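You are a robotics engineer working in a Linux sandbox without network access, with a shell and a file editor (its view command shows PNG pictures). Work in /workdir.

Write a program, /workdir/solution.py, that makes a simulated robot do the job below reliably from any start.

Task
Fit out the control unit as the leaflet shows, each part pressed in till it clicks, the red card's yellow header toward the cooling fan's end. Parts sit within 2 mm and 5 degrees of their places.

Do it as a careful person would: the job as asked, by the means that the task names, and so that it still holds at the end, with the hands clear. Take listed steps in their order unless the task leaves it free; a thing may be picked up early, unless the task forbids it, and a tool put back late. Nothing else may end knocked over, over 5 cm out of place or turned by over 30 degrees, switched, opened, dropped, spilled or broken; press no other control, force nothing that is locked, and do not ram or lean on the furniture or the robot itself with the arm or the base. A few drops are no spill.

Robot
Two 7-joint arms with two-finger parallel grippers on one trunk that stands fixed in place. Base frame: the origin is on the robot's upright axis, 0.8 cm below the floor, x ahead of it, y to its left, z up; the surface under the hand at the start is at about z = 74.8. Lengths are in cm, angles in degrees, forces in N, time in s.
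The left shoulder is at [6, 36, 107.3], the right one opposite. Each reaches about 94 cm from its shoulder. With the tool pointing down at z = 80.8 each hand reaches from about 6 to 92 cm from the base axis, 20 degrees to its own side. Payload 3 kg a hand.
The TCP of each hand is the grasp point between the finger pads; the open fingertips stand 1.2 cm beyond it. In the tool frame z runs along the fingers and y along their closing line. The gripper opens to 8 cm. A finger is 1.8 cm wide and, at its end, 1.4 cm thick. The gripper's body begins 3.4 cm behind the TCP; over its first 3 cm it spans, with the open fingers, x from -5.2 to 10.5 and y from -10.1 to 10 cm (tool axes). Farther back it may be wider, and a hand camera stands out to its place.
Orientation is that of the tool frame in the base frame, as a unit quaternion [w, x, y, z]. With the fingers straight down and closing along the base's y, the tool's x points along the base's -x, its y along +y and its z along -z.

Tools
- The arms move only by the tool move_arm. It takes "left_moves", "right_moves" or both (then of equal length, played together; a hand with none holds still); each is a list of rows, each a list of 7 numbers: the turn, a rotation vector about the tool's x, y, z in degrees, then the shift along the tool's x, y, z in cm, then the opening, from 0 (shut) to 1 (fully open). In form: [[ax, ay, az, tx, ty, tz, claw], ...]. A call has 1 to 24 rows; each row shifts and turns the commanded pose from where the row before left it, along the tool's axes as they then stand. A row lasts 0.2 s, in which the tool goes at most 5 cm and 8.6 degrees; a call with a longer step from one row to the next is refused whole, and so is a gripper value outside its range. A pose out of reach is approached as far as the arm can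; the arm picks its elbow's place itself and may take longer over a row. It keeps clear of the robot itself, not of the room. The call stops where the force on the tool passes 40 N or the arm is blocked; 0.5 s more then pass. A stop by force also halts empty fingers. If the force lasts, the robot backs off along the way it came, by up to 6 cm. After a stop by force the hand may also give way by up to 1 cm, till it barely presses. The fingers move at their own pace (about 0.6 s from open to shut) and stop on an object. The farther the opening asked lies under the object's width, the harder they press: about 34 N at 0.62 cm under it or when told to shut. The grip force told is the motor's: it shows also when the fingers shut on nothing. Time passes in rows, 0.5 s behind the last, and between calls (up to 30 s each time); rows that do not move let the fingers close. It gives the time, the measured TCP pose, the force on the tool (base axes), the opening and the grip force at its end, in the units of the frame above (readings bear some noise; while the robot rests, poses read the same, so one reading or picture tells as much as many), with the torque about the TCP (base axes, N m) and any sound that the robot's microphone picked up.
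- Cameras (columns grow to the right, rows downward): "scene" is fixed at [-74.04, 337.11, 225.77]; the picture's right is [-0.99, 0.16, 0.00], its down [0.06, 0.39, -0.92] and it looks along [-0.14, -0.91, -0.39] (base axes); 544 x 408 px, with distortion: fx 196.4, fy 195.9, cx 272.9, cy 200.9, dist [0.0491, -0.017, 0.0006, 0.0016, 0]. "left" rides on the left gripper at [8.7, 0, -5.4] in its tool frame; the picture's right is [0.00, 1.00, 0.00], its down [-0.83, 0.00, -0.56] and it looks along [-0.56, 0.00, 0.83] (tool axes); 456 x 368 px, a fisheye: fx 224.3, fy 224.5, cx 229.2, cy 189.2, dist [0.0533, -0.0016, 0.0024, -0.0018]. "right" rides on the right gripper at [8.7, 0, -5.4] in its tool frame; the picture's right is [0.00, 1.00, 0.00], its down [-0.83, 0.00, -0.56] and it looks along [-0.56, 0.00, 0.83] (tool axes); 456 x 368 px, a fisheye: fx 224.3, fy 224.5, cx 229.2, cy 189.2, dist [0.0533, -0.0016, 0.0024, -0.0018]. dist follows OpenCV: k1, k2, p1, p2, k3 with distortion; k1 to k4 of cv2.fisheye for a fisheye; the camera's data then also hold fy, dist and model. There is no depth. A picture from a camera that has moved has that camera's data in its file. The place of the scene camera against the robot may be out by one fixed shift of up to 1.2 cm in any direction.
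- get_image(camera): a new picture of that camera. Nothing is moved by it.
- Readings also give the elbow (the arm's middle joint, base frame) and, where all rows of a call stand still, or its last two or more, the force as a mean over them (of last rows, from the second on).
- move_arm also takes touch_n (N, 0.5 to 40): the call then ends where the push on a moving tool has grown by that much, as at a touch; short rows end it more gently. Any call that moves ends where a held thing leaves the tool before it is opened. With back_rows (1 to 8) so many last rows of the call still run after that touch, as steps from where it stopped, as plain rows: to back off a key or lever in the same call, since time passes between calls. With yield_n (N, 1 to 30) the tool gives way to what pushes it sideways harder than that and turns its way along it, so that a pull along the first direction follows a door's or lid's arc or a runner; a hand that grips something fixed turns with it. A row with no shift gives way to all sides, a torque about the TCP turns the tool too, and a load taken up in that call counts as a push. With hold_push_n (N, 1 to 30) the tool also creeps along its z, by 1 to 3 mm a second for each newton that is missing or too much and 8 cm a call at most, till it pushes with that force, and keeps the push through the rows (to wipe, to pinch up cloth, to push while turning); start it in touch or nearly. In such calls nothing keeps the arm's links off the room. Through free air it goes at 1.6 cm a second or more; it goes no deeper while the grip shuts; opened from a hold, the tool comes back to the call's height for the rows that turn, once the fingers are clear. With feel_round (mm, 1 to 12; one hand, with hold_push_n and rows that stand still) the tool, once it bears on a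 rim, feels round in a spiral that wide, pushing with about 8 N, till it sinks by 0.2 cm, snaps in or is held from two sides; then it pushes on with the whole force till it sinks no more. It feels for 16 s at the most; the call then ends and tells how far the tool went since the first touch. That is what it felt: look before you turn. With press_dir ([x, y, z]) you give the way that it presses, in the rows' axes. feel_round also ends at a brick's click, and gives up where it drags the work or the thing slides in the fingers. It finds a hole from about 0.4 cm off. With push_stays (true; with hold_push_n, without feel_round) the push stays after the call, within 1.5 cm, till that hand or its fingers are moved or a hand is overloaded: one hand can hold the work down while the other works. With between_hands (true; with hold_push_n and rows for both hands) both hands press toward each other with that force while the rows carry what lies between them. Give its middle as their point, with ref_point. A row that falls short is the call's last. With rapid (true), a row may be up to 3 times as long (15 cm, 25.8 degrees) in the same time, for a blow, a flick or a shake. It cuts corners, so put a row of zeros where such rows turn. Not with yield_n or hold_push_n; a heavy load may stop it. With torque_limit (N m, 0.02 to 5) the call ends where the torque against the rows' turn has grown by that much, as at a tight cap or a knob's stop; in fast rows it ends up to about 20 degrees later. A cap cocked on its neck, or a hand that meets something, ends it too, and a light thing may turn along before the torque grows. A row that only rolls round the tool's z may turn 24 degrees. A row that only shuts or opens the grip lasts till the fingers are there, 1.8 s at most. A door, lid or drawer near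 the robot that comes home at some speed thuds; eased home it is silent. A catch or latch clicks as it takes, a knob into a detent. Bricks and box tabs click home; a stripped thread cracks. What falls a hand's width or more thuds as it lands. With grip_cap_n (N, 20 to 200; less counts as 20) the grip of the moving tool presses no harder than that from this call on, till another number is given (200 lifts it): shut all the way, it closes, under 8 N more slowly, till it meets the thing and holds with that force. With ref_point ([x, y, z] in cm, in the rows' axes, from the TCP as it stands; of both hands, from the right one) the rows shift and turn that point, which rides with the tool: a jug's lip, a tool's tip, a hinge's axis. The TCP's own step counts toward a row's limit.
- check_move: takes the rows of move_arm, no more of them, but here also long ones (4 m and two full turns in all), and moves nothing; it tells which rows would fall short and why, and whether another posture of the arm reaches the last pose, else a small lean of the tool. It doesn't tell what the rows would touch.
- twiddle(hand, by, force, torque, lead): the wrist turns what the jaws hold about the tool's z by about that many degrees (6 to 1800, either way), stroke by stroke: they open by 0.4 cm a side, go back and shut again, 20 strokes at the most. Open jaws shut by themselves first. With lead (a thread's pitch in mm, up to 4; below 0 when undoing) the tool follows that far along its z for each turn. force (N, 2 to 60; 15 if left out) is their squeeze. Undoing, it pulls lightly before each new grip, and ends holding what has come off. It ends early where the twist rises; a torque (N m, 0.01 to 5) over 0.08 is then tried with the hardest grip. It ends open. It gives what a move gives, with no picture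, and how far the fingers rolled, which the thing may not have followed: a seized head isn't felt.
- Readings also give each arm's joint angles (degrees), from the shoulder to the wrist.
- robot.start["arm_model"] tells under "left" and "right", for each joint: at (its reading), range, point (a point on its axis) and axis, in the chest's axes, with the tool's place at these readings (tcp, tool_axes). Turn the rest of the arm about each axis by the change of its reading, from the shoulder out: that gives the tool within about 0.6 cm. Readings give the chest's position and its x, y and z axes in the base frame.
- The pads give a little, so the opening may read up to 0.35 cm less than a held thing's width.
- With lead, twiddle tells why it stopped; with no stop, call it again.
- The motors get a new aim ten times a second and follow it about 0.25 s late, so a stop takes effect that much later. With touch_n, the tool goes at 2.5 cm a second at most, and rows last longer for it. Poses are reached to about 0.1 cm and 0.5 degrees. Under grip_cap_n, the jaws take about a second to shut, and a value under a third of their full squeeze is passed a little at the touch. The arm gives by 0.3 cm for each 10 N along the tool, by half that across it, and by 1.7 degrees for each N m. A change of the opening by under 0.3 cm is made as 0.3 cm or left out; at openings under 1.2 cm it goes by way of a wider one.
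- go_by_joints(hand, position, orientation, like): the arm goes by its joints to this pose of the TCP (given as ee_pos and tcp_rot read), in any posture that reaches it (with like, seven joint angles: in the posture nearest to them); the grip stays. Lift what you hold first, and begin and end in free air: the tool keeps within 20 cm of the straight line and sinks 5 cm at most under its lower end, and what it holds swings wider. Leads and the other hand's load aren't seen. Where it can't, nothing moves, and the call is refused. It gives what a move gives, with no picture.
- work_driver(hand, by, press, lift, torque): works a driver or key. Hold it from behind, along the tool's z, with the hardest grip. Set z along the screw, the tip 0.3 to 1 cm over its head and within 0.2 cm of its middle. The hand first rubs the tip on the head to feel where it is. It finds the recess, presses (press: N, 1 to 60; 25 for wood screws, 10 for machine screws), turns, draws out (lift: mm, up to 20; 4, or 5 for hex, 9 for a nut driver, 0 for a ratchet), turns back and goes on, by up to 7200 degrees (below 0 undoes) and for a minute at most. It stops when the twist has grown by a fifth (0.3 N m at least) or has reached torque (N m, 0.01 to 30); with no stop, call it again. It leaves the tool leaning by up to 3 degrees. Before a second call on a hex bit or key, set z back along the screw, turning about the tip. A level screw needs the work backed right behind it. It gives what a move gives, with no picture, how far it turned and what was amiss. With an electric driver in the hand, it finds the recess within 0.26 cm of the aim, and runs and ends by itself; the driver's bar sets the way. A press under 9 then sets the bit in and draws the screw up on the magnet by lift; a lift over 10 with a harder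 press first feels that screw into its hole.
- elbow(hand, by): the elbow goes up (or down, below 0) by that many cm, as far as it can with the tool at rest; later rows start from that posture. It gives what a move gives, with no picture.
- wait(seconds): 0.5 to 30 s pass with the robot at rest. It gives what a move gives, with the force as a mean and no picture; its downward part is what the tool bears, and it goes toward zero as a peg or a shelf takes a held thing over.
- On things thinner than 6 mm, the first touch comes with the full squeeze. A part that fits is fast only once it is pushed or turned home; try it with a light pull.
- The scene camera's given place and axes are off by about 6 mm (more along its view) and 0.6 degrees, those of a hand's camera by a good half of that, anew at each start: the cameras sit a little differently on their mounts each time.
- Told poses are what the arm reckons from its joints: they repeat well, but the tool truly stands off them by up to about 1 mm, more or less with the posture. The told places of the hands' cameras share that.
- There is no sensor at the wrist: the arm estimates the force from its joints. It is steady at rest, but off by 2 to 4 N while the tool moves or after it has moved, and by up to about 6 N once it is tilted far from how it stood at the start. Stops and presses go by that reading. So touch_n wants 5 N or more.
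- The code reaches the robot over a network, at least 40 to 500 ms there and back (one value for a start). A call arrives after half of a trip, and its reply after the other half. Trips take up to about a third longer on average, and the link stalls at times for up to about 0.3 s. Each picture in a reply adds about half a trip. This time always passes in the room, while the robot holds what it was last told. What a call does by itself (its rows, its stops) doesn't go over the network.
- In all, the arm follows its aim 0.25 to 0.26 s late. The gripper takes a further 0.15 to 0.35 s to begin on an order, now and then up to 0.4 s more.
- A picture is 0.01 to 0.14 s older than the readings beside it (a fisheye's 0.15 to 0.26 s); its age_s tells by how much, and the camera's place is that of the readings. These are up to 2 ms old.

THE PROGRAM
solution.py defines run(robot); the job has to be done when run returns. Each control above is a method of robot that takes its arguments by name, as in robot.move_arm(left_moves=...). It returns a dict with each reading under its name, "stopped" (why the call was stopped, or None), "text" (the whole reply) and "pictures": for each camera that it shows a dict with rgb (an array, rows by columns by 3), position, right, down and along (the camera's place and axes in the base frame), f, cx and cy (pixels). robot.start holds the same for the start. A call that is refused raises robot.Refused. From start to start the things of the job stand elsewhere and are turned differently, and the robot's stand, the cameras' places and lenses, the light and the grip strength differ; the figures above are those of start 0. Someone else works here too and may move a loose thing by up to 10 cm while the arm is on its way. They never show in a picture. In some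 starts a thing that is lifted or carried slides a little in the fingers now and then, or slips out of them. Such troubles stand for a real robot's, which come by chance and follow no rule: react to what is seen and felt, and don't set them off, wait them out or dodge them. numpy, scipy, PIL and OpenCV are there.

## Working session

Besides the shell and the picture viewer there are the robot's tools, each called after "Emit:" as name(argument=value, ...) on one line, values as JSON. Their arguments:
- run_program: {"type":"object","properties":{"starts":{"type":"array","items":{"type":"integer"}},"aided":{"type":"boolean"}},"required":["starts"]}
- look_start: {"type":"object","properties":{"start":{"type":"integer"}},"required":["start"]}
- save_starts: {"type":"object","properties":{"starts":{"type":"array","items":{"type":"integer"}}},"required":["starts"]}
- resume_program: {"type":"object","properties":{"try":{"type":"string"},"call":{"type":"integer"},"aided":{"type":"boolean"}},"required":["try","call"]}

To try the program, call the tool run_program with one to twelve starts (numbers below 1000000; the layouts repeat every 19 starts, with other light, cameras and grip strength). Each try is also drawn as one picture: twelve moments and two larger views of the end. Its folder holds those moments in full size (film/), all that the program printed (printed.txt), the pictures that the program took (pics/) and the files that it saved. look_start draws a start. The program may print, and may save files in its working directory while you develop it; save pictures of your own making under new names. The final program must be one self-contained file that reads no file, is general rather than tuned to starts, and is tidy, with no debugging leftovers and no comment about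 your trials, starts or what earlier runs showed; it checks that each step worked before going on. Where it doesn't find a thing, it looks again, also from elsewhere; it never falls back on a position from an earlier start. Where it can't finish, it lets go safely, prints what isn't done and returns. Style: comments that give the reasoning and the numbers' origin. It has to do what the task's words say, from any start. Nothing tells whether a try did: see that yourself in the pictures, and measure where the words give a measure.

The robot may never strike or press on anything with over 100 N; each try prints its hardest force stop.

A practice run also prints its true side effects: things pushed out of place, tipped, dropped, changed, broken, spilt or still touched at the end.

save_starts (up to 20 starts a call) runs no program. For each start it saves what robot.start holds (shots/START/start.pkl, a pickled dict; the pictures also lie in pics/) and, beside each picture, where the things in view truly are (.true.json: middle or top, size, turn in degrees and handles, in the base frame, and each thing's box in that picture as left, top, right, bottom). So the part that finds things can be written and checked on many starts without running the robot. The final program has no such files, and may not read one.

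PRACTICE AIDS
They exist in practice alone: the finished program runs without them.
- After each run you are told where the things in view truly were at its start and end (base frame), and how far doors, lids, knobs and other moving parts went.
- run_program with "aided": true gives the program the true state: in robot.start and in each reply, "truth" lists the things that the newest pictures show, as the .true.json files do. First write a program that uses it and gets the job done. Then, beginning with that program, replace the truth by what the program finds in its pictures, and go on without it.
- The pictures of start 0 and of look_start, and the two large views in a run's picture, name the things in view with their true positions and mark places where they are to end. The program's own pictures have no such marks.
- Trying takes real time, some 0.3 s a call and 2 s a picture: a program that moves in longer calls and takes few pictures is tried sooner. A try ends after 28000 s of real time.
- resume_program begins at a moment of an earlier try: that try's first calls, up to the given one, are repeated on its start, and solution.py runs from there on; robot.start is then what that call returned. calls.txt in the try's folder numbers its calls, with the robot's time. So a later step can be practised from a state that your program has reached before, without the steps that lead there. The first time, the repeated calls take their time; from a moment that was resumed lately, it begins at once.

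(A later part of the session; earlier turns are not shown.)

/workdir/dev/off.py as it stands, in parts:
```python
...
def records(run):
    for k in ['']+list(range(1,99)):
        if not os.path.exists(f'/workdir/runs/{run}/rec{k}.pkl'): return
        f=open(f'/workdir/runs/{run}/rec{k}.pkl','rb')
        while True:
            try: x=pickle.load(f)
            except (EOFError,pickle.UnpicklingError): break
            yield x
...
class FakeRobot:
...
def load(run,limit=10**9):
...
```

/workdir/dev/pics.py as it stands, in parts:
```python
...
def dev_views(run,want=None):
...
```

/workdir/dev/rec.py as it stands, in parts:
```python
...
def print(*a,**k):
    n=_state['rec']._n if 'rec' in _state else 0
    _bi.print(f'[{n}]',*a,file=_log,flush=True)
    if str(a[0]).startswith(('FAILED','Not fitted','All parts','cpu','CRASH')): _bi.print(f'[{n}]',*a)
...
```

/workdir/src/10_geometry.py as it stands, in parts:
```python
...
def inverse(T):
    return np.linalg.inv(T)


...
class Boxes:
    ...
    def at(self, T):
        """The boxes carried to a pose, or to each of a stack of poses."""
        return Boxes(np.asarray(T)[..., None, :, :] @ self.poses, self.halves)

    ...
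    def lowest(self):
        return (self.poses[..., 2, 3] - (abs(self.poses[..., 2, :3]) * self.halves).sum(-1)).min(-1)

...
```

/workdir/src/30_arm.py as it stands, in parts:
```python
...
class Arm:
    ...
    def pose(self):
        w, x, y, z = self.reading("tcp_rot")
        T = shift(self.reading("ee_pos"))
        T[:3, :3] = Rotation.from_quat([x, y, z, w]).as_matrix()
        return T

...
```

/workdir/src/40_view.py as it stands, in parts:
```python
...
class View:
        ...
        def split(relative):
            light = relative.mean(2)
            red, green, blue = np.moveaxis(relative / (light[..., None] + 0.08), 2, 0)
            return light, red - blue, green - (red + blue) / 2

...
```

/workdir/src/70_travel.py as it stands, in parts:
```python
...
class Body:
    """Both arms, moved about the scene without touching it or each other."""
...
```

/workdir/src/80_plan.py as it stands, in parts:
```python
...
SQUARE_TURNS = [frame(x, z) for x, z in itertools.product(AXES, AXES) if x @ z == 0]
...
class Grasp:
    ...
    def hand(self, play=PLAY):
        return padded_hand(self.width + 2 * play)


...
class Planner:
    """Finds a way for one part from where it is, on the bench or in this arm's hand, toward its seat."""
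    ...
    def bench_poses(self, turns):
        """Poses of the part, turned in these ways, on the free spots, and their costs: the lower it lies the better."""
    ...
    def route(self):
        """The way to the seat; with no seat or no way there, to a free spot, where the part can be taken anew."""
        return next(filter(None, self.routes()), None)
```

```bash
cd /workdir && cat src/77_fallen.py src/80_plan.py
```

```text
# ------------------------------------------------------- finding a fallen part
# A fallen part may lie aslant, on the board or against something of its own colour, where its outline does not
# stand free. It is where all pictures show its colour and no known thing accounts for that.

def lattice(centre, reach, cell):
    """Points so far apart in a block that reaches this far from its centre along each axis."""
    return centre + np.stack(np.meshgrid(*(np.arange(-r, r + cell / 2, cell) for r in reach), indexing="ij"), -1)


def presence(scene, kind, views, points):
    """For each point of a lattice: 1 if all pictures put an unknown thing of the part's colour there, below 0 if not."""
    family = kind.outlined[0].family
    hole = 3.6 if kind is CARD else 1.6 if kind is FAN else 0.6  # the can, the hub, print and wire entries
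    shown = []
    for view in views:
        size = hole * view.focal[0] / np.linalg.norm(points.mean((0, 1, 2)) - view.eye)
        image = cv2.morphologyEx(view.likeness("bright green" if kind.ways else family), cv2.MORPH_CLOSE, disc(size))
        shown.append(np.clip((view.sample(image, view.pixels(points)) - 0.35) / 0.2, -1, 1))
    likely = (np.sum(np.array(shown) > 0, 0) >= 2) & (points[..., 2] > scene.height) & (scene.top[cells_of(points)] > 0)
    known, alike = scene.unit_boxes() + scene.clutter + scene.loose_boxes(parts_only=True), scene.coloured(family).grown(0.12)
    votes = np.full(likely.shape, -0.5)
    for chunk in np.array_split(np.argwhere(likely), 1 + likely.sum() // 4000):
        cells = tuple(chunk.T)
        here, total = points[cells], 0
        for view, vote in zip(views, (s[cells] for s in shown)):
            explained = alike.hide(view.eye, here + 12 * unit(here - view.eye))
            total += view.sees(here, known) * np.where(vote > 0, vote * ~explained, 2 * vote)
        votes[cells] = np.where(known.contain(here), -0.3, np.maximum(total / len(views), -0.5))
    return votes


def fill_in(kind, scale, points, votes):
    """Poses of a part that cover as many votes as they can, the best first: random ones, improved step by step."""
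    solid, cell = kind.outlined[0], points[1, 0, 0, 0] - points[0, 0, 0, 0]
    inner = lattice(0, (0.85,) * 3, 0.425).reshape(-1, 3)
    inner = scale * (inner[np.hypot(*inner.T[:2]) < (1 if solid.round else 2)] * solid.size / 2 + solid.middle)

    def score(poses):
        spots = inner @ poses[:, :3, :3].transpose(0, 2, 1) + poses[:, None, :3, 3]
        return map_coordinates(votes, np.moveaxis(spots - points[0, 0, 0], -1, 0) / cell, order=1, cval=-0.5).mean(1)

    faces = [np.eye(4)] if kind is CARD else [np.eye(4), turn(X * 90), turn(Y * 90)]
    middle = np.average(points.reshape(-1, 3), 0, np.maximum(gaussian_filter(votes, 1), 1e-3).ravel() ** 4)
    poses = np.array([shift(middle) @ turn(RANDOM.normal(0, 15, 3)) @ turn(Z * yaw) @ face for face in faces for yaw in range(0, 360, 8)])
    scores = score(poses)
    for size in np.geomspace(1, 0.1, 120):
        steps = RANDOM.normal(0, size, (len(poses), 6)) * (0.3, 0.3, 0.3, 9, 9, 9)
        trials = poses.copy()
        trials[:, :3, 3] += steps[:, :3]
        trials[:, :3, :3] = Rotation.from_rotvec(steps[:, 3:], degrees=True).as_matrix() @ poses[:, :3, :3]
        tried = score(trials)
        poses[tried > scores], scores = trials[tried > scores], np.maximum(tried, scores)
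    return poses[np.argsort(-scores)]


def locate(body, kind, centre, views):
    """Find a part of this kind, lying in any way, in these pictures from all round a place."""
    scene = body.scene
    points = lattice((*centre[:2], scene.height + 4), (20, 20, 3.8), 0.4)
    votes = gaussian_filter(presence(scene, kind, views, points), 0.7)
    spot = points[np.unravel_index(votes.argmax(), votes.shape)]
    print("   locate", kind.name, np.round(spot, 1), round(votes.max(), 2))  # DEV
    if votes.max() < 0.1:
        raise Trouble(f"no {kind.name} is in sight")
    views = look_round(body, kind, spot, 5)
    reach = max(kind.outlined[0].size) + 1
    points = lattice(spot, (reach, reach, 0.7 * reach), reach / 24)
    scene.things = [t for t in scene.things if t.kind or not t.boxes.grown(0.5).at(t.pose).contain(spot[None])[0]]
    poses = fill_in(kind, scene.scale, points, presence(scene, kind, views, points))
    leeway = leeway_along(np.eye(3), (0.3,) * 3, (10,) * 3)
    pose, agreed = max((fit_pose(views, kind.outlined, scene.scale, pose, leeway, (4, 3, 2), scene.obstacles())
                        for pose in poses[:24:2]), key=lambda fit: fit[1])
    print("   located", np.round(pose[:3, 3], 2), np.round(pose[2, :3], 2), round(agreed, 2))  # DEV
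    if agreed < 0.4:
        raise Trouble(f"no {kind.name} is in sight")
    scene.things.append(Thing(kind, pose, boxes_of(kind.solids, scene.scale), {kind: 0.0}, views))
    return scene.things[-1]


# ------------------------------------------------------------------- planning

PLAY = 0.6  # between each finger and a part that it passes; less will do in a tight place
PAD_POINTS = np.array(list(itertools.product(np.linspace(-PAD, PAD, 9), [0], np.linspace(-0.4, FINGERTIP, 9))))
AXES = [sign * axis for axis in (X, Y, Z) for sign in (1, -1)]
SQUARE_TURNS = [frame(x, z) for x, z in itertools.product(AXES, AXES) if x @ z == 0]


@dataclass(eq=False)
class Grasp:
    pose: np.ndarray  # of the tool, in the part's frame
    width: float
    cost: float = 0.0

    def hand(self, play=PLAY):
        return padded_hand(self.width + 2 * play)


@dataclass(eq=False)
class Hold:
    """An arm that has a part in a grasp, with the part in a certain pose."""
    arm: Arm
    grasp: Grasp
    part: np.ndarray
    play: float = PLAY
    cost: float = 0.0

    @property
    def tool(self):
        return self.part @ self.grasp.pose


@dataclass
class Route:
    first: Hold
    last: Hold
    meeting: np.ndarray  # the part's pose as it passes from hand to hand; None if one hand keeps it
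    cost: float
    to_seat: bool = False


def grasps_of(kind, scale):
    """The ways to take a part between the pads, from any side, straight or leaning about the closing line.

    From the top the pads go as far down as the socket allows. From elsewhere they leave that much
    of the top free for the other hand, and stop 0.2 cm short of the far face, which lies on the bench.
    """
    half, hold = scale * np.array(kind.size) / 2, scale * kind.hold
    below_top = np.clip(half[2] - hold - 0.3, 0.9 - half[2], 0.85)
    grasps = []
    for square, lean in itertools.product(SQUARE_TURNS, (0, 15, -15, 30, -30, 43)):
        across, closing, approach = square[:3, :3].T
        if kind is CARD and (approach[2] >= 0 or not closing[1]):
            continue
        pose = square @ turn(Y * lean)
        pad = place(pose, PAD_POINTS)
        depth = hold - half[2] if approach[2] < 0 else below_top if approach[2] else min(half @ abs(approach) - 0.2, 0.85)
        origin = approach * (depth - (pad @ approach).max())
        if across[2]:
            origin += Z * (below_top - pad[:, 2].max())
        else:  # the middle of what the pads cover lies on the part's axis, so that a push does not tip it
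            origin -= across * (pad[(pad + origin) @ approach > -half @ abs(approach)] @ across).mean()
        middle, width = span_of(kind, scale, closing)
        grasps.append(Grasp(shift(origin + middle * closing) @ pose, width, (abs(lean) / 20) ** 1.5 + 2 * abs(closing[2])))
    return grasps


def span_of(kind, scale, closing):
    """The middle and the width of what the pads meet when they close along this line."""
    ends = np.vstack([solid.vertices(scale) for solid in kind.solids[:1 if kind is CARD else None]]) @ closing
    return (ends.max() + ends.min()) / 2, np.ptp(ends)


def squared(kind, closing):
    """The line of a part along which the pads come to bear when they close roughly along this one."""
    return max([*AXES, unit(closing * (1, 1, 0))] if kind is PILLAR else AXES, key=lambda axis: closing @ axis)


def covered(kind, scale, pose):
    """The points of the pads that bear on a part, with the tool in this pose of the part's frame."""
    pad = place(pose, PAD_POINTS)
    return pad[(abs(pad) < scale * np.array(kind.size) / 2).all(1)]


def makeshift_grasps(thing, scale, count):
    """Grasps from above that are askew, shallow or off the middle, for where the proper ones have no room."""
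    kind, grasps = thing.kind, []
    half = scale * np.array(kind.size) / 2
    for yaw, roll, lean, aside, depth in RANDOM.uniform(-1, 1, (count, 5)) * (180, 22, 42, 1, 1):
        pose = inverse(thing.pose) @ turn(Z * yaw) @ TOOL_DOWN @ turn((roll, lean, 0))
        across, closing, approach = pose[:3, :3].T
        square = squared(kind, closing)
        skew = np.degrees(np.arccos(min(square @ closing, 1)))
        if skew > 30 or (kind is CARD and not square[1]):
            continue
        middle, width = span_of(kind, scale, closing)
        tip = np.interp(depth, (-1, 1), (0.5 - half @ abs(approach), 0.5))
        pose[:3, 3] = middle * closing + aside * (half @ abs(across)) * across + (tip - FINGERTIP) * approach
        share = len(covered(kind, scale, pose)) / len(PAD_POINTS)
        if share > 0.15 and (kind is not PILLAR or tip > 0.15):  # a round thing has to be held past its middle
            grasps.append(Grasp(pose, width, (skew / 12) ** 2 + abs(lean) / 30 + 10 * max(0.45 - share, 0) + 2 * aside ** 2))
    return grasps


def free_spots(body, thing, ends):
    """Places on the bench with much room round them that both hands reach, on the way between these ends; the best first."""
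    scene = body.scene
    spots = np.array([shift(x, y, scene.height) for x, y in WAYPOINTS])
    room = np.minimum(Boxes([np.eye(4)], [(0.1, 0.1, 6)]).at(spots).gap(scene.obstacles(but=thing), 8), scene.inset(WAYPOINTS))
    stretch = np.max([np.linalg.norm(WAYPOINTS - arm.shoulder[:2], axis=1) for arm in body.arms], 0) - REACH
    hazard = sum(np.minimum(scene.safest_ways(np.vstack([end[:2], WAYPOINTS]))[0][1:], 1000) for end in ends)
    chosen = []
    for i in np.argsort(0.03 * hazard + 0.3 * np.maximum(stretch + 8, 0) - room):
        if room[i] > 3 and len(chosen) < 7 and all(distance(spots[i], spot)[0] > 6 for spot in chosen):
            chosen.append(spots[i])
    return chosen


class Planner:
    """Finds a way for one part from where it is, on the bench or in this arm's hand, toward its seat."""

    def __init__(self, body, thing, seat=None, arm=None):
        self.body, self.scene, self.thing, self.seat, self.arm = body, body.scene, thing, seat, arm
        self.pose = arm.pose @ thing.pose if arm else thing.pose
        self.grasps = grasps_of(thing.kind, self.scene.scale)
        self.obstacles = self.scene.obstacles(but=thing)

    @cached_property
    def spots(self):
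        return free_spots(self.body, self.thing, [self.pose[:3, 3]] + ([self.seat_poses()[0, :3, 3]] if self.seat else []))

    def holds(self, grasps, poses, costs=0.0):
        """Each way to hold the part in one of these poses, with the hand coming straight from above."""
        found = []
        for grasp, (pose, cost) in itertools.product(grasps, zip(poses, np.broadcast_to(costs, len(poses)))):
            tool = pose @ grasp.pose
            for play in (PLAY, 0.25) if tool[2, 2] < -0.7 else ():
                hand = grasp.hand(play)
                hover = self.body.hover(hand + self.thing.boxes.at(inverse(grasp.pose)), raised(tool, 3))
                gaps = hand.at(np.linspace(tool, hover, 5)).gap(self.obstacles, 1.0)
                gap = min(gaps.min(), gaps[-1] - 0.3, hand[6:].at(tool).lowest() - self.scene.height)
                if min(gap, hand.at(tool).lowest() - self.scene.height) > 0.03:
                    tight = 3 * max(0.6 - gap, 0) + 6 * (PLAY - play)
                    found.append((Hold(None, grasp, pose, play, cost + grasp.cost + tight), tool, hover))
                    break
        holds = []
        for arm in self.body.arms if found else ():
            strains = arm.kinematics.solve(np.array([f[1:] for f in found]).reshape(-1, 4, 4))[1].reshape(-1, 2).max(1)
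            holds += [replace(hold, arm=arm, cost=hold.cost + s) for (hold, _, _), s in zip(found, strains) if np.isfinite(s)]
        return holds

    def seat_poses(self):
        return self.scene.board @ seated_pose(self.seat, self.scene.scale) @ np.array(symmetries(self.seat.kind))

    def bench_poses(self, turns):
        """Poses of the part, turned in these ways, on the free spots, and their costs: the lower it lies the better."""
        turns = np.array(turns)
        turns[:, 2, 3] = -self.thing.boxes.at(turns).lowest()
        poses = np.array([spot @ t for spot in self.spots for t in turns]).reshape(-1, 4, 4)
        costs = np.add.outer(0.5 * np.arange(len(self.spots)), turns[:, 2, 3] + 3 * (turns[:, 2, 2] < -0.5)).ravel()
        free = self.thing.boxes.at(poses).gap(self.obstacles) > 1.5
        return poses[free], costs[free]

    def can_pass(self, giving, taking):
        """Whether the taking hand can come and the giving hand can leave without touching the other."""
        def along(grasp):
            return grasp.pose @ np.array([shift(0, 0, -back) for back in (0, 0.5, 1, 2, 4, 7)])

        return min(a.hand().at(along(a)).gap((b.hand() + b.hand(0)).at(b.pose), 0.5).min()
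                   for a, b in ((giving, taking), (taking, giving))) > 0.02

    def meeting(self, first, last):
        """The best pose for the part to pass from hand to hand, low over a free spot, and its cost.

        The hands lean toward each other by equal amounts, each from its own side.
        """
        giving, taking = first.grasp.pose[:3, 2], last.grasp.pose[:3, 2]
        down = giving + taking if giving @ taking > -0.95 else first.grasp.pose[:3, 0]
        level = frame(-first.arm.sign * Y, -Z) @ inverse(frame(giving - taking, down))
        ways = list(itertools.product(enumerate(self.spots[:5]), (0, 25, -25, 50, -50), (0, 25, -25, 90, -90, 180)))
        poses = np.array([spot @ turn(Z * heading) @ turn(Y * roll) @ level for (_, spot), heading, roll in ways])
        hands = first.grasp.hand().at(first.grasp.pose) + last.grasp.hand().at(last.grasp.pose)
        poses = self.body.hover(hands + self.thing.boxes, poses)
        cost = np.array([0.5 * rank + abs(heading) / 25 + min(abs(roll), 50) / 25 for (rank, _), heading, roll in ways])
        cost[self.body.clearance(hands, poses, self.obstacles) < ROOM] = np.inf
        for hold in (first, last):
            tools = poses @ hold.grasp.pose
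            cost[tools[:, 2, 2] > 0.1] = np.inf
            if np.isfinite(cost).any():
                cost[np.isfinite(cost)] += hold.arm.kinematics.solve(tools[np.isfinite(cost)])[1]
        return poses[cost.argmin()], cost.min()

    def connect(self, firsts, lasts):
        """The cheapest route from one of the first holds to one of the last, or None."""
        best, meetings = None, {}
        for first, last in sorted(itertools.product(firsts, lasts), key=lambda pair: pair[0].cost + pair[1].cost):
            meeting, cost = None, first.cost + last.cost
            if best and best.cost <= cost:
                break
            if first.arm is not last.arm and first.grasp is not last.grasp and self.spots:
                pair = first, last.grasp
                if pair not in meetings:
                    meetings[pair] = self.meeting(first, last) if self.can_pass(first.grasp, last.grasp) else (None, np.inf)
                meeting, cost = meetings[pair][0], cost + meetings[pair][1]
            elif first.arm is not last.arm or first.grasp is not last.grasp:
                continue
            if cost < (best.cost if best else np.inf):
                best = Route(first, last, meeting, cost)
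        return best

    def can_press(self, grasp):
        """Whether the pads have enough of the part, so near its axis that a push does not tip it."""
        bearing = covered(self.thing.kind, self.scene.scale, grasp.pose)
        return len(bearing) >= 10 and np.linalg.norm(bearing.mean(0)[:2]) < 0.4

    def routes_to_seat(self, firsts):
        """The route to the seat and, for a part that lies, one to stand it up: then any grasp by its top can be had."""
        grasps = self.grasps + [hold.grasp for hold in firsts if self.arm and self.can_press(hold.grasp)]
        route = self.connect(firsts, self.holds(grasps, self.seat_poses()))
        yield route and replace(route, to_seat=True)
        lying = [hold for hold in firsts if hold.grasp.pose[2, 2] > -0.7]
        if lying:
            yield self.connect(lying, self.holds(self.grasps, *self.bench_poses([np.eye(4), turn(Z * 90)])))

    def routes_aside(self, firsts):
        for first in sorted(firsts, key=lambda hold: hold.cost)[:8]:
            yield self.connect([first], self.holds([first.grasp], *self.bench_poses(SQUARE_TURNS)))

    def routes(self):
        if self.arm:
            firsts = [Hold(self.arm, Grasp(inverse(self.thing.pose), self.arm.opening), self.pose)]
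        else:
            firsts = self.holds(self.grasps, [self.pose])
        if self.seat and firsts:
            yield from self.routes_to_seat(firsts)
        yield from self.routes_aside(firsts)
        for count in () if self.arm else (4000, 16000):
            yield from self.routes_aside(self.holds(makeshift_grasps(self.thing, self.scene.scale, count), [self.pose]))

    def route(self):
        """The way to the seat; with no seat or no way there, to a free spot, where the part can be taken anew."""
        return next(filter(None, self.routes()), None)
```

```bash
cd /workdir && cat src/85_handle.py src/90_job.py; cat dev/rec.py dev/drop.py dev/lg.sh
```

```text
# ------------------------------------------------------------- handling parts

TOUCH = 8    # N; the force reading is off by up to 4 N in motion
PRESS = 30   # N; push fits take up to 25 N


def close_on(arm, kind, scale, grasp):
    """Shut the fingers; tells whether they hold something as wide as the part. The pads give by up to 0.35 cm."""
    opening = arm.opening
    arm.grip(0)
    if span_of(kind, scale, squared(kind, grasp.pose[:3, 1]))[1] - 0.38 < arm.opening < grasp.width + 0.22:
        return True
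    print("   close_on", round(arm.opening, 2), round(grasp.width, 2))  # DEV
    arm.grip(opening)
    return False


def release(arm, play=PLAY):
    arm.grip(arm.opening + 2 * play)
    thing, arm.load = arm.load, None
    return thing


def take_load(scene, arm, thing, pose):
    """Note that the arm now holds the thing that was in this pose; the pads have centred it and turned it square."""
    pose = inverse(arm.pose) @ pose
    closing = squared(thing.kind, pose[1, :3])
    pose = pose @ turn(Rotation.align_vectors([pose[1, :3]], [closing])[0].as_rotvec(degrees=True))
    pose[1, 3] = -span_of(thing.kind, scene.scale, closing)[0]
    arm.load = replace(thing, pose=pose)


def fit_load(scene, view):
    """See how the held part sits in the fingers; tells whether it has slid. It can only move in the pads' plane."""
    load, bare = view.arm.load, copy(view)
    bare.held = Boxes()

    def fit(start, doubt, reaches):
        leeway = leeway_along(start[:3, :3], (doubt, 0.03, doubt), (0.3, 2, 0.3))
        pose, agreed = fit_pose([bare], load.kind.outlined, scene.scale, view.tool @ start, leeway, reaches)
        return inverse(view.tool) @ pose, agreed

    expected = load.pose
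    pose, agreed = fit(expected, 0.1, (4, 3, 2))
    first = agreed  # DEV
    if agreed < 0.75:  # start anew from up to 1.2 cm away, across the camera's line of sight and along it
        sight = unit(expected[:3, 3] - CAMERA[:3, 3])
        starts = [shift(across * np.cross(sight, Y) + along * sight) @ expected
                  for across in np.arange(-1.2, 1.3, 0.3) for along in (-0.7, 0, 0.7)]
        other, better = max((fit(start, 0.4, (4, 2)) for start in starts), key=lambda result: result[1])
        if better > max(agreed + 0.2, 0.55):
            pose, agreed = other, better
    if agreed > 0.4:
        load.pose = pose
    print("   load", view.arm.side, round(first, 2), round(agreed, 2), np.round(pose[:3, 3] - expected[:3, 3], 2), np.round(difference(np.eye(4), pose @ inverse(expected))[3:], 1))  # DEV
    return distance(expected, load.pose)[0] > 0.25


def pick(body, hold, thing):
    """Take a part up, after a last look at it from right above."""
    scene, arm, grasp, name = body.scene, hold.arm, hold.grasp, thing.kind.name
    body.travel(arm, body.hover(grasp.hand(), raised(hold.tool, 3)), opening=grasp.width + 2 * hold.play)
    view = arm.look()
    agreed = refit(scene, thing, [view] + thing.views * (thing.kind is CARD), (5, 3, 2))
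    print("   pick", arm.side, round(agreed, 2), np.round(difference(hold.part, thing.pose), 2), round(hold.cost, 1))  # DEV
    if agreed < 0.35 or (distance(hold.part, thing.pose) > (0.7, 10)).any():
        raise Trouble(f"the {name} is no longer where it was")
    goal = thing.pose @ grasp.pose
    arm.move(body.hover(grasp.hand(), raised(goal, 3)))
    if not arm.move(goal, step=0.5, touch_n=TOUCH) and distance(arm.pose, goal)[0] > 0.5:
        raise Trouble(f"the hand touched something on its way down to the {name}")
    if not close_on(arm, thing.kind, scene.scale, grasp):
        raise Trouble(f"the fingers missed the {name}")
    scene.things.remove(thing)
    take_load(scene, arm, thing, thing.pose)
    body.rise(arm)
    fit_load(scene, arm.look())


def hand_over(body, route):
    """Pass the part to the other hand."""
    giver, taker, grasp = route.first.arm, route.last.arm, route.last.grasp
    kind = giver.load.kind
    body.travel(giver, route.meeting @ route.first.grasp.pose)
    goal = giver.pose @ giver.load.pose @ grasp.pose
    body.travel(taker, goal @ shift(0, 0, -12), meeting=True, opening=grasp.width + 2 * PLAY)
    taken = (taker.move(goal @ shift(0, 0, -3), step=3) and taker.move(goal, step=0.5, touch_n=TOUCH)
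             and close_on(taker, kind, body.scene.scale, grasp))
    if taken:
        part = giver.pose @ giver.load.pose
        take_load(body.scene, taker, release(giver), part)
    leaver = giver if taken else taker
    leaver.move(leaver.aim @ shift(0, 0, -10), step=3)
    body.park(leaver)
    if not taken:
        raise Trouble(f"the {taker.side} hand could not take the {kind.name} over")


def put_down(body, hold):
    """Set the part down on a free spot, after a look that it is still free."""
    scene, arm = body.scene, hold.arm
    body.travel(arm, body.hover(arm.boxes(), hold.tool))
    view = arm.look()
    if fit_load(scene, view):
        return
    reach = max(arm.load.kind.outlined[0].size) / 2 + 1.5
    spot = shift(*hold.part[:2, 3], scene.height)
    points = place(spot, [(*(r * bearing), 0) for bearing in BEARINGS for r in (reach / 3, 2 * reach / 3, reach)])
    if (view.sample(view.likeness("bench"), view.pixels(points))[view.sees(points)] < 0.2).sum() > 6:
        scene.things.append(Thing(None, spot, Boxes([np.eye(4)], [(reach, reach, 6)]), {}))
        return
    if arm.move(raised(hold.tool, 1.2), step=0.5, touch_n=TOUCH):
        arm.move(raised(hold.tool, -0.6), step=0.12, touch_n=5)
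    pose = arm.pose @ arm.load.pose
    scene.things.append(replace(release(arm, hold.play), pose=pose))
    body.rise(arm)


def sight_board(scene, view):
    """The board's pose as this picture shows it. What is off in this arm's posture is off alike for its tool."""
    board, agreed = fit_pose([view], LANDMARKS, scene.scale, scene.board, leeway_along(np.eye(3), (0.5, 0.5, 0.1), (0, 0, 1)),
                             (5, 3, 2), scene.fitted_boxes().at(scene.board))
    print("   board", round(agreed, 2), np.round(difference(scene.board, board), 2))  # DEV
    if agreed < 0.5:
        raise Trouble("the board is no longer where it was")
    scene.board = raised(board, scene.board[2, 3] - board[2, 3])
    return board


def press_in(arm, home, entry):
    """Lower the part to its seat and press it home; tells whether it clicked there."""
    def height():
        return arm.pose[2, 3] - home[2, 3]

    def press(**options):
        arm.stay(4, hold_push_n=PRESS, press_dir=(-arm.aim[2, :3]).tolist(), **options)
        print("   press", options, round(height(), 2), arm.link.clicks - clicks, np.round(difference(home, arm.pose)[:2], 2), arm.reading("ft_force"))  # DEV

    clicks = arm.link.clicks
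    if not arm.move(raised(home, entry + 0.7), step=0.5, touch_n=TOUCH):
        return False
    arm.move(raised(home, -0.5), step=0.15, touch_n=6)
    print("   touch", round(height(), 2), arm.link.clicks - clicks, np.round(difference(home, arm.pose), 2))  # DEV
    if arm.link.clicks == clicks and height() < 0.55 * entry:  # it has gone in and rests on the catch
        press()
    if arm.link.clicks == clicks and height() < entry + 0.4:
        press(feel_round=4)
    if arm.link.clicks == clicks and height() < 0.55 * entry:
        press()
    return arm.link.clicks > clicks


def insert(body, hold, seat):
    """Line the part up with its seat by sight and press it in, unless it has slid so that the plan is void."""
    scene, arm = body.scene, hold.arm
    on_board = inverse(scene.board) @ hold.part
    body.travel(arm, body.hover(arm.boxes(), hold.tool))
    for _ in range(2):
        view = arm.look()
        if fit_load(scene, view):
            return
        home = sight_board(scene, view) @ on_board @ inverse(arm.load.pose)
        arm.move(body.hover(arm.boxes(), home))
        if press_in(arm, home, scene.scale * seat.entry):
            release(arm, hold.play)
            scene.fitted.append(seat)
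            body.rise(arm)
            return
        body.rise(arm)
    raise Trouble(f"the {seat.kind.name} did not click in")


# -------------------------------------------------------------------- the job

class Job:
    """Takes each part to its seat, one step at a time, and starts afresh from any step that goes wrong."""

    def __init__(self, robot):
        self.scene = Scene()
        self.body = Body(robot, self.scene)
        self.surveys = self.searches = 0
        self.tried = []    # where the present part was looked at
        self.fell = None   # where it last slipped

    def holder(self):
        """The arm that has a part in its fingers, if any."""
        for arm in self.body.arms:
            arm.check_load()
        return next((arm for arm in self.body.arms if arm.load), None)

    def tries(self, thing):
        return sum(np.linalg.norm(thing.pose[:2, 3] - spot) < 2 for spot in self.tried)

    def find(self, kind):
        """A part of this kind, examined, or None. Of several, those not tried yet come first, then the likeliest."""
        def doubt(thing):
            at_edge = self.scene.inset([thing.pose[:3, 3]])[0] < 1.5  # it may be a bit of the floor
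            return thing.misfits[kind] + at_edge + self.tries(thing)

        for _ in range(4):
            candidates = [thing for thing in self.scene.things if thing.kind is kind and self.tries(thing) < 3]
            if not candidates:
                break
            likeliest = min(candidates, key=doubt)
            self.tried.append(likeliest.pose[:2, 3])
            thing = examine(self.body, likeliest)
            if thing:
                return thing
        return None

    def carry_on(self, arm, seat=None):
        """Bring the part in this hand a step nearer to its seat or, without one, to a free spot on the bench."""
        route = Planner(self.body, arm.load, seat, arm).route()
        if not route:
            raise Trouble(f"there is nowhere to put the {arm.load.kind.name}")
        print("   route", route.first.arm.side, route.last.arm.side, route.to_seat, round(route.cost, 1), self.body.link.reply["time"])  # DEV
        if route.meeting is not None:
            hand_over(self.body, route)
        elif route.to_seat:
            insert(self.body, route.last, seat)
        else:
            put_down(self.body, route.last)
            self.tried = []

    def empty_hands(self):
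        for _ in range(6):
            if self.holder():
                self.carry_on(self.holder())

    def take_up(self, thing, seat=None):
        """Pick a part up for its seat or else move it to a free spot; tells whether a hand could get at it."""
        route = thing and Planner(self.body, thing, seat).route()
        if route:
            pick(self.body, route.first, thing)
            if not route.to_seat and route.meeting is None:
                self.empty_hands()
        return bool(route)

    def fetch(self, thing, seat=None):
        """Take a part up or, if it is hemmed in, move a neighbour of it away."""
        if not self.take_up(thing, seat):
            near = {t: distance(t.pose, thing.pose)[0] for t in self.scene.things if t.kind and t is not thing}
            if not any(self.take_up(examine(self.body, t)) for t in sorted(near, key=near.get) if near[t] < 8):
                raise Trouble(f"no hand can get at the {thing.kind.name}")

    def clear_round(self, seat):
        """Move the parts away that lie so near the board that no hand could take them properly once this seat is filled."""
        scene = self.scene
        # The margin covers the error of a place that was only seen from afar.
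        added = boxes_of(seat.kind.solids, scene.scale).at(scene.board @ seated_pose(seat, scene.scale)).grown(0.4)
        wanted = [s.kind for s in SEATS if s not in scene.fitted and s != seat]

        def hemmed_in(thing):
            planner = Planner(self.body, thing)
            planner.obstacles += added
            poses = [thing.pose] if thing.views else lookalike_poses(thing.kind, thing.pose)
            return not all(planner.holds(planner.grasps, [pose]) for pose in poses)

        for thing in [t for t in scene.things if t.kind in wanted and t.boxes.at(t.pose).gap(added, 12) < 12 and hemmed_in(t)]:
            thing = examine(self.body, thing)
            if thing and hemmed_in(thing):
                self.take_up(thing)

    def retrieve(self, kind):
        """Look for a part that has just fallen. Unless it lies in the open, bring it there."""
        centre = np.r_[self.fell[:2], self.scene.height + 2]
        known = [thing.pose for thing in self.scene.things if thing.kind is kind]
        views = look_round(self.body, kind, centre, 4, far=True)
        self.scene.note(views)
        if not any(t.kind is kind and all(distance(t.pose, pose)[0] > 1.5 for pose in known) for t in self.scene.things):
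            self.fetch(locate(self.body, kind, centre, views))

    def search(self, kind):
        """Look for a part that cannot be had in the usual way, each time round another likely place."""
        scene = self.scene
        places = [self.fell] if self.fell is not None else []
        places += [t.pose[:3, 3] for t in scene.things if t.kind in (kind, None) and kind in t.misfits]
        places += list(place(scene.board, [(-10, 0, 0), (10, 0, 0)]))
        centre = np.r_[places[self.searches % len(places)][:2], scene.height + 2]
        self.searches += 1
        views = look_round(self.body, kind, centre, 4, far=True)
        scene.things = [thing for thing in scene.things if thing.kind is not kind]
        self.fetch(locate(self.body, kind, centre, views))

    def take_stock(self):
        """Put down what is held and look the whole bench over, each time from other places."""
        self.empty_hands()
        self.surveys += 1
        survey(self.body, (-4, 0, 4)[self.surveys % 3])

    def advance(self, seat):
        """Take steps toward filling this seat till it is filled or something goes wrong."""
        surveys = self.surveys
        for _ in range(12):
            if seat in self.scene.fitted:
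                return
            if self.holder():
                self.carry_on(self.holder(), seat)
            elif thing := self.find(seat.kind):
                self.fetch(thing, seat)
            elif surveys == self.surveys:
                self.take_stock()
            else:
                self.search(seat.kind)

    def fill(self, seat):
        """Get a part into this seat; tells whether that was done."""
        self.tried, self.fell, self.searches = [], None, 0
        recover = None if self.scene.calibrated else self.take_stock
        for attempt in range(10):
            try:
                if recover:
                    recover()
                if attempt < 4:  # after that, the part that is due matters more
                    self.clear_round(seat)
                self.advance(seat)
            except Slip as slip:
                print(f"Looking for it: {slip}.")
                self.fell, recover = slip.point, partial(self.retrieve, slip.kind)
            except Trouble as trouble:
                print(f"Looking again: {trouble}.")
                recover = self.take_stock
            if seat in self.scene.fitted:
                return True
        return False

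    def finish(self):
        """Let go safely and take the hands away."""
        for step in (self.empty_hands, *(partial(self.body.park, arm) for arm in self.body.arms)):
            try:
                step()
            except Trouble as trouble:
                print(f"At the end: {trouble}.")


def run(robot):
    job = Job(robot)
    for seat in SEATS:
        if not job.fill(seat):
            print("FAILED", seat.kind.name); job.finish(); continue  # DEV
            break
        print(f"The {seat.kind.name} is in.")
    job.finish()
    missing = [seat.kind.name for seat in SEATS if seat not in job.scene.fitted]
    print("Not fitted: " + ", ".join(missing) if missing else "All parts are fitted.")


# DEV: record all calls
import pickle as _pk, time as _tm, builtins as _bi, traceback as _tb
_log=open('log.txt','w'); _state={'shown':0}
def print(*a,**k):
    n=_state['rec']._n if 'rec' in _state else 0
    _bi.print(f'[{n}]',*a,file=_log,flush=True)
    if str(a[0]).startswith(('FAILED','Not fitted','All parts','cpu','CRASH')): _bi.print(f'[{n}]',*a)
class _Rec:
    def __init__(s,r):
        s._r=r; s.start=r.start; s.Refused=r.Refused; s._k=0; s._f=open('rec.pkl','wb'); s._n=0; _state['rec']=s; s._put(('start',{},r.start))
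    def _put(s,x):
        if s._f.tell()>35e6: s._f.close(); s._k+=1; s._f=open(f'rec{s._k}.pkl','wb')
        _pk.dump(x,s._f); s._f.flush()
    def __getattr__(s,n):
        def f(**k):
            s._n+=1
            try: out=getattr(s._r,n)(**k)
            except s._r.Refused as e:
                s._put((n,k,str(e))); print('REFUSED',n,str(e)[:200]); raise
            keep=out
            if n=='get_image' and 'job' in _state:
                j=_state['job']; sc=j.scene; a=[a for a in j.body.arms if a.side==k['camera']][0]
                pics={c:dict(p,rgb=cv2.imencode('.png',np.asarray(p['rgb'],np.uint8))[1].tobytes()) for c,p in out['pictures'].items()}
                keep=dict(out,pictures=pics,dev=dict(mount=np.array(a.mount),palette=a.palette,board=sc.board,scale=sc.scale,fitted=[SEATS.index(x) for x in sc.fitted],
                    load=a.load and (KINDS.index(a.load.kind),a.load.pose),things=[(t.kind and KINDS.index(t.kind),t.pose,t.boxes.halves) for t in sc.things],
                    outline=sc.outline,clutter=(sc.clutter.poses,sc.clutter.halves)))
            s._put((n,k,keep))
            if out.get('heard') and out['heard']!='snap': print('HEARD',out['heard'])
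            if out.get('stopped') and not k.get('touch_n') and not k.get('hold_push_n'): print('STOP',out['stopped'][:90])
            return out
        return f
_init=Job.__init__
def _hook(self,robot):
    _init(self,robot); _state['job']=self
Job.__init__=_hook
_run=run
def run(robot):
    t=_tm.process_time()
    try: _run(_Rec(robot))
    except Exception: print('CRASH',_tb.format_exc()[-900:])
    print('cpu',round(_tm.process_time()-t),'time',_state['job'].body.link.reply['time'])
# DEV: let parts go on purpose over and round the board, to practise getting them back
_dropped=set(); _insert=insert
def insert(body,hold,seat):
    sc,arm=body.scene,hold.arm
    rng=np.random.default_rng(int(abs(sc.scale)*1e6)%100000+SEATS.index(seat))
    if seat not in _dropped and rng.random()<DROP:
        _dropped.add(seat)
        for _ in range(20):
            goal=body.hover(arm.boxes(),shift(*rng.normal(0,3.5,2),0)@hold.tool)
            if np.isfinite(arm.kinematics.solve(goal[None])[1][0]): break
        trace=arm.trace
        def opening(poses,step=4.8,**o):
            rows=[row for a,b in zip([arm.aim,*poses],poses) for row in arm.rows(a,b,step)]
            if len(rows)<5: return trace(poses,step,**o)
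            del arm.trace
            arm.claw=min((arm.opening+1.5)/8,1)
            for row in rows[-int(rng.integers(2,6)):]: row[6]=arm.claw
            for i in range(0,len(rows),24): arm.link.call('move_arm',**{arm.side+'_moves':rows[i:i+24]})
            arm.aim=arm.pose; lost,arm.load=arm.load,None
            print('DROP',lost.kind.name,np.round(arm.pose[:3,3],1))
            raise Slip(lost.kind,place(arm.pose,lost.pose[:3,3]))
        arm.trace=opening
        try: body.travel(arm,goal)
        finally: arm.__dict__.pop('trace',None)
    _insert(body,hold,seat)
#!/bin/bash
# lg.sh run [from to] : condensed log
grep -vE "\]    (examine|route|board|touch|press|swing|pick [a-z]+ (0\.[6-9]|1)|load [a-z]+ (0\.[5-9]|1))|HEARD|Looking for it|REFUSED go_by" /workdir/runs/$1/log.txt | awk -v a=${2:-0} -v b=${3:-99999} '{n=substr($1,2)+0} n>=a&&n<=b' | uniq | sed -e 's/STOP stopped.*held thing left.*/SLIP/; s/Looking again: //; s/terminal block/blk/; s/board pillar/pillar/; s/  */ /g; s/\[[0-9]*\] The .* is in\./ok/; s/\[ /[/g' | cut -c1-110 | tr '\n' '|'; echo
```

```bash
cd /workdir && cat dev/pics.py dev/calls.py dev/ed.py; cat dev/t24.py | head -60; ls runs | tail -20; du -sh runs; df -h . | tail -1
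```

```text
exec(open('/workdir/dev/off.py').read())
# pics.py run ncols scale idx... : pictures with the board and load models drawn on
def dev_views(run,want=None):
    rs=records(run); start=next(rs)[2]; link=Link(FakeRobot(start))
    for i,(n,k,r) in enumerate(rs,1):
        if isinstance(r,str): continue
        if n!='get_image': link.reply=r; continue
        if want is not None and i>max(want): return
        if want is not None and i not in want: continue
        cur=link.reply; link.reply=start; a=Arm(link,k['camera']); link.reply=cur
        d=r.get('dev'); sc=Scene()
        if d:
            a.mount,a.palette=d['mount'],d['palette']; sc.board,sc.scale=d['board'],d['scale']; sc.fitted=[SEATS[j] for j in d['fitted']]
            if d.get('outline') is not None:
                sc.outline=d['outline']; sc.clutter=Boxes(*d['clutter']); sc.hazard=np.ones(GRID.shape[:2])
                sc.top=cv2.fillConvexPoly(np.zeros(GRID.shape[:2],np.uint8),np.int32((sc.outline-GRID[0,0])/CELL)[...,::-1].copy(),1)
            if d['load']: kd=KINDS[d['load'][0]]; a.load=Thing(kd,d['load'][1],boxes_of(kd.solids,sc.scale),{})
            sc.things=[Thing(None if t[0] is None else KINDS[t[0]],t[1],Boxes([np.eye(4)],t[2]) if t[0] is None else boxes_of(KINDS[t[0]].solids,sc.scale),{}) for t in d['things']]
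        v=View(r['pictures'][k['camera']],a); v.index=i; v.truth=r.get('truth',[]); v.scene=sc
        yield v
def overlay(v,sc=1,dots=True):
    im=cv2.resize(np.clip(v.rgb,0,255).astype(np.uint8),None,fx=sc,fy=sc,interpolation=cv2.INTER_CUBIC); s=v.scene; b=copy(v); b.held=Boxes()
    def draw(view,solids,pose,col):
        for _,_,px,_ in visible_outlines(view,solids,pose,s.scale,Boxes()):
            for p in px: cv2.circle(im,tuple(np.round((p+.5)*sc-.5).astype(int).tolist()),0 if sc<2 else 1,col,-1)
    if dots and v.arm.palette is not None:
        draw(v,LANDMARKS,s.board,(255,255,0))
        if v.arm.load: draw(b,v.arm.load.kind.outlined,v.tool@v.arm.load.pose,(255,0,255))
        for t in s.things:
            if t.kind: draw(v,t.kind.outlined,t.pose,(0,255,255))
    im=np.ascontiguousarray(im[::-1,::-1]); cv2.putText(im,str(v.index),(4,18),0,.6,(255,255,255),2)
    return im
if __name__=='__main__' and len(sys.argv)>4:
    sheet([overlay(v,float(sys.argv[3])) for v in dev_views(sys.argv[1],[int(x) for x in sys.argv[4:]])],int(sys.argv[2]),flip=False)
exec(open('/workdir/dev/off.py').read())
run,a,b=sys.argv[1],int(sys.argv[2]),int(sys.argv[3])
for i,(n,k,r) in enumerate(records(run)):
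    if i>b: break
    if i<a: continue
    if isinstance(r,str): print(i,n,'REFUSED',r[:100]); continue
    if n=='get_image': print(i,'image',k['camera']); continue
    h='left' if 'left_moves' in k or k.get('hand')=='left' else 'right'
    rows=k.get(h+'_moves',[])
    print(i,n[:4],h[0],len(rows),{x:y for x,y in k.items() if x in('touch_n','hold_push_n','feel_round')},'t',r['time'],r[h+'_ee_pos'],'F',r[h+'_ft_force'],'o',r[h+'_opening'],r.get('heard') or '',(r['stopped'] or '')[:110])
def sub(path, old, new, count=1):
    path='/workdir/src/'+path if not path.startswith('/') else path
    s=open(path).read()
    assert old in s, (path, old)
    open(path,'w').write(s.replace(old,new,count))
def between(path,a,b,new):
    path='/workdir/src/'+path
    s=open(path).read(); i=s.index(a); j=s.index(b,i) if b else len(s)
    open(path,'w').write(s[:i]+new+s[j:])
exec(open('/workdir/dev/cal.py').read())
for run in (sys.argv[1:] or RUNS):
    sc,arms,views,truth=calibrated(run); sc.note(views[:8])
    link=arms['left'].link; body=Body(link.robot,sc); body.link=link; body.arms=(arms['left'],arms['right'])
    tr=[t for t in truth if short(t)]
    print(run,sc.board[:2,3]); T=time.time(); M=[]
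    for seat in SEATS:
        t0=time.time()
        c=[t for t in sc.things if t.kind is seat.kind]
        if not c: print('  none',seat.kind.name); continue
        t=min(c,key=lambda t:t.misfits[t.kind])
        m=min(tr,key=lambda q:np.linalg.norm(np.array(q['centre'][:2])-t.pose[:2,3]))
        real=np.linalg.norm(np.array(m['centre'][:2])-t.pose[:2,3])<1.5
        if real and t.kind is not CARD:
            t.pose=max(lookalike_poses(t.kind,t.pose),key=lambda p:p[:3,2]@true_top(m))
        r=Planner(body,t,seat).route()
        if not r or not r.to_seat:
            print('  ',seat.kind.name,'NOWAY' if not r else ('bench',round(r.first.cost,1),r.meeting is not None),real,'at',t.pose[:2,3],'board',place(inverse(sc.board),t.pose[:3,3])[:2]/sc.scale,'%.1fs'%(time.time()-t0))
        elif r.meeting is not None: M.append(tuple(r.meeting[:2,3].astype(int).tolist()))
        sc.things.remove(t); sc.fitted.append(seat)
    print('   meet',sorted(set(M)),'%.0fs'%(time.time()-T))
009_start8
009_start9
010_start1
011_start0
011_start10
011_start11
011_start2
011_start3
011_start4
011_start7
011_start8
012_start0
013_start0
013_start5
013_start6
013_start9
014_start13
014_start16
014_start4
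014_start7
1.2G	runs
/dev/vda        252G  2.6G   79G   4% /
```

```bash
cd /workdir && dev/lg.sh 014_start16 350 700; echo; dev/lg.sh 014_start4 760 900
```

```text
[353] SLIP|[373] the hand touched something on its way down to the yellow fuse.|ok|[456] DROP red fuse [55.5 5.2 84. ]|[470] locate red fuse [39.9 11.9 73.6] 0.75|[487] located [39.76 11.84 74.01] [-1. 0. 0.01] 0.98|[494] there is nowhere to put the red fuse.|[494] FAILED red fuse|[494] At the end: there is nowhere to put the red fuse.|[505] DROP red fuse [43.7 -5.9 84. ]|ok|[566] DROP pillar [56. -16.8 83.7]|[576] locate pillar [50.8 -18.4 75.6] 0.95|[586] located [50.99 -18.22 75.58] [-0.88 0.48 -0.01] 0.89|[613] the right hand cannot reach there.|[613] there is nowhere to put the pillar.|[613] FAILED pillar|[613] At the end: there is nowhere to put the pillar.|[635] DROP pillar [50.2 -19.4 83.6]|ok|ok|

[777] DROP pillar [69.7 -1.9 85.2]|[787] locate pillar [61.8 -4.3 75.2] 0.98|[805] located [62.59 -4.08 75.35] [0.2 0.98 0.02] 0.87|[813] there is nowhere to put the pillar.|[813] FAILED pillar|[813] At the end: there is nowhere to put the pillar.|[816] there is nowhere to put the pillar.|[816] FAILED pillar|[816] At the end: there is nowhere to put the pillar.|[818] there is nowhere to put the pillar.|[818] FAILED pillar|[818] At the end: there is nowhere to put the pillar.|[820] there is nowhere to put the pillar.|[820] FAILED logic card|[820] At the end: there is nowhere to put the pillar.|[822] there is nowhere to put the pillar.|[822] FAILED 3-way blk|[822] At the end: there is nowhere to put the pillar.|[824] there is nowhere to put the pillar.|[824] FAILED 5-way blk|[824] At the end: there is nowhere to put the pillar.|[833] close_on 0.0 1.29|[836] the right hand could not take the pillar over.|[836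] there is nowhere to put the pillar.|[836] FAILED 2-way blk|[836] At the end: there is nowhere to put the pillar.|[843] close_on 0.0 1.29|[846] the right hand could not take the pillar over.|[846] there is nowhere to put the pillar.|[846] FAILED 4-way blk|[846] At the end: there is nowhere to put the pillar.|[848] At the end: there is nowhere to put the pillar.|[850] Not fitted: pillar, board pillar, board pillar, logic card, 3-way blk, 5-way terminal block, 2-way termi|[850] cpu 114 time 2087.5|
```

```bash
cd /workdir && cat dev/off.py && cat > dev/state.py <<'EOF'
exec(open('/workdir/dev/pics.py').read().split("if __name__")[0])
def state_at(run,idx):
    """Body+scene at the last get_image <= idx"""
    rs=records(run); start=next(rs)[2]; last=None; reply=start
    for i,(n,k,r) in enumerate(rs,1):
        if i>idx: break
        if isinstance(r,str): continue
        if n=='get_image': last=i
        else: reply=r
    v=list(dev_views(run,[last]))[0]
    body=Body(FakeRobot(start),v.scene); body.link.reply=reply
    for a in body.arms:
        a.aim=a.pose; a.claw=a.opening/8
        if a.side==v.arm.side: a.load=v.arm.load; a.mount=v.arm.mount; a.palette=v.arm.palette; arm=a
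    return body,arm,v
EOF
cat > dev/t30.py <<'EOF'
exec(open('/workdir/dev/state.py').read())
for run,i in (('014_start16',494),('014_start16',613),('014_start4',813),('014_start13',966)):
    body,arm,v=state_at(run,i)
    print(run,i,v.index,arm.side,arm.load and arm.load.kind.name,arm.opening,arm.pose[:3,3])
    if not arm.load: continue
    print(np.round(inverse(arm.load.pose),2))
    p=Planner(body,arm.load,None,arm)
    print('spots',[s[:2,3] for s in p.spots])
    g=Grasp(inverse(arm.load.pose),arm.opening)
    poses,c=p.bench_poses(SQUARE_TURNS)
    for q in poses[:24]:
        t=q@g.pose
        if t[2,2]<-.5: print(round(t[2,2],2),round(g.hand().at(t).lowest()-body.scene.height,2),round(g.hand()[6:].at(t).lowest()-body.scene.height,2))
    print(p.route() is not None)
EOF
python3 dev/t30.py
```

```text
"""offline helpers: load src modules, replay recorded pictures as Views"""
import glob, pickle, sys, time, json, os
for _f in sorted(glob.glob('/workdir/src/*.py')): exec(compile(open(_f).read(),_f,'exec'))
np.set_printoptions(precision=2,suppress=True,linewidth=170)
def records(run):
    for k in ['']+list(range(1,99)):
        if not os.path.exists(f'/workdir/runs/{run}/rec{k}.pkl'): return
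        f=open(f'/workdir/runs/{run}/rec{k}.pkl','rb')
        while True:
            try: x=pickle.load(f)
            except (EOFError,pickle.UnpicklingError): break
            yield x
_View_init=View.__init__
def _vi(self,picture,arm):
    if isinstance(picture['rgb'],bytes): picture=dict(picture,rgb=cv2.imdecode(np.frombuffer(picture['rgb'],np.uint8),1))
    _View_init(self,picture,arm)
View.__init__=_vi
class FakeRobot:
    class Refused(Exception): pass
    def __init__(s,start): s.start=start
def load(run,limit=10**9):
    rs=records(run); start=next(rs)[2]; link=Link(FakeRobot(start)); arms={h:Arm(link,h) for h in('left','right')}; views=[]; truth={}
    for i,(n,k,r) in enumerate(rs):
        if isinstance(r,str): continue
        for t in r.get('truth',[]): truth[(t['name'],tuple(t['centre']))]=t
        if n=='get_image':
            v=View(r['pictures'][k['camera']],arms[k['camera']]); v.index=i+1; views.append(v)
            if len(views)>=limit: break
        elif n!='check_move': link.reply=r
    return link,arms,views,list(truth.values())
def sheet(ims,nc,path='/workdir/view/a.png',sc=1,flip=True):
    ims=[np.clip(i,0,255).astype(np.uint8) for i in ims]
    ims=[np.dstack([i]*3) if i.ndim==2 else i for i in ims]
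    ims=[cv2.resize(np.ascontiguousarray(i[::-1,::-1] if flip else i),None,fx=sc,fy=sc,interpolation=cv2.INTER_AREA if sc<1 else cv2.INTER_CUBIC) for i in ims]
    while len(ims)%nc: ims.append(ims[0]*0)
    cv2.imwrite(path,np.vstack([np.hstack(ims[i:i+nc]) for i in range(0,len(ims),nc)])[...,::-1])
def masks(v):
    out=v.rgb*0+110
    for c,col in(('white',(255,255,255)),('black',(0,0,0)),('warm',(255,120,0)),('blue',(0,0,255)),('green',(0,200,0))): out[v.likeness(c)>.5]=col
    return out
def crop(v,im,p,r=24,sc=4):
    u=v.pixels(np.array(p,float)); return cv2.resize(cv2.getRectSubPix(np.clip(im,0,255).astype(np.uint8),(2*r,2*r),(round(float(u[0]))-.5,round(float(u[1]))-.5)),None,fx=sc,fy=sc,interpolation=cv2.INTER_NEAREST)
014_start16 494 494 left red fuse 2.41 [39.63 10.81 82.32]
[[-0.   -0.    1.   -0.67]
 [-0.   -1.   -0.    0.  ]
 [ 1.    0.    0.   -1.04]
 [ 0.    0.    0.    1.  ]]
spots [array([36., 24.]), array([ 36., -15.]), array([36.,  3.]), array([ 33., -24.]), array([45., 12.]), array([39., 30.]), array([33., 15.])]
-1.0 0.0 4.29
-1.0 0.0 4.29
-1.0 0.0 4.29
-1.0 0.0 4.29
False
014_start16 613 612 left board pillar 1.09 [ 35.89 -13.69  86.07]
[[ 0.   -0.    1.   -0.74]
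 [ 0.    1.    0.   -0.  ]
 [-1.    0.    0.   -1.22]
 [ 0.    0.    0.    1.  ]]
spots [array([ 33., -24.]), array([ 33., -15.]), array([36., 24.]), array([45., 12.]), array([39.,  6.]), array([39., 30.]), array([45., 24.])]
-1.0 0.06 4.31
-1.0 0.06 4.31
-1.0 0.06 4.31
-1.0 0.06 4.31
True
014_start4 813 813 left board pillar 1.22 [62.29 -4.02 84.11]
[[-0.02  0.99 -0.11  0.11]
 [-0.19 -0.11 -0.98  0.99]
 [-0.98  0.    0.19  0.39]
 [ 0.    0.    0.    1.  ]]
spots [array([54.,  0.]), array([54., -9.]), array([51.,  6.]), array([48., 12.]), array([ 54., -18.]), array([48., 21.]), array([48., -3.])]
-0.98 -0.06 2.92
-0.98 -0.06 2.92
-0.98 -0.06 2.92
-0.98 -0.06 2.92
False
014_start13 966 966 right blue fuse 2.63 [30.4  22.15 83.37]
[[-0.   -0.    1.   -0.66]
 [-0.   -1.   -0.    0.  ]
 [ 1.   -0.    0.   -1.12]
 [ 0.    0.    0.    1.  ]]
spots [array([33., 24.]), array([33., 33.]), array([39., 12.]), array([42., -9.]), array([ 45., -27.]), array([39., 36.]), array([36., 18.])]
-1.0 0.04 4.33
-1.0 0.04 4.33
-1.0 0.04 4.33
-1.0 0.04 4.33
True
```

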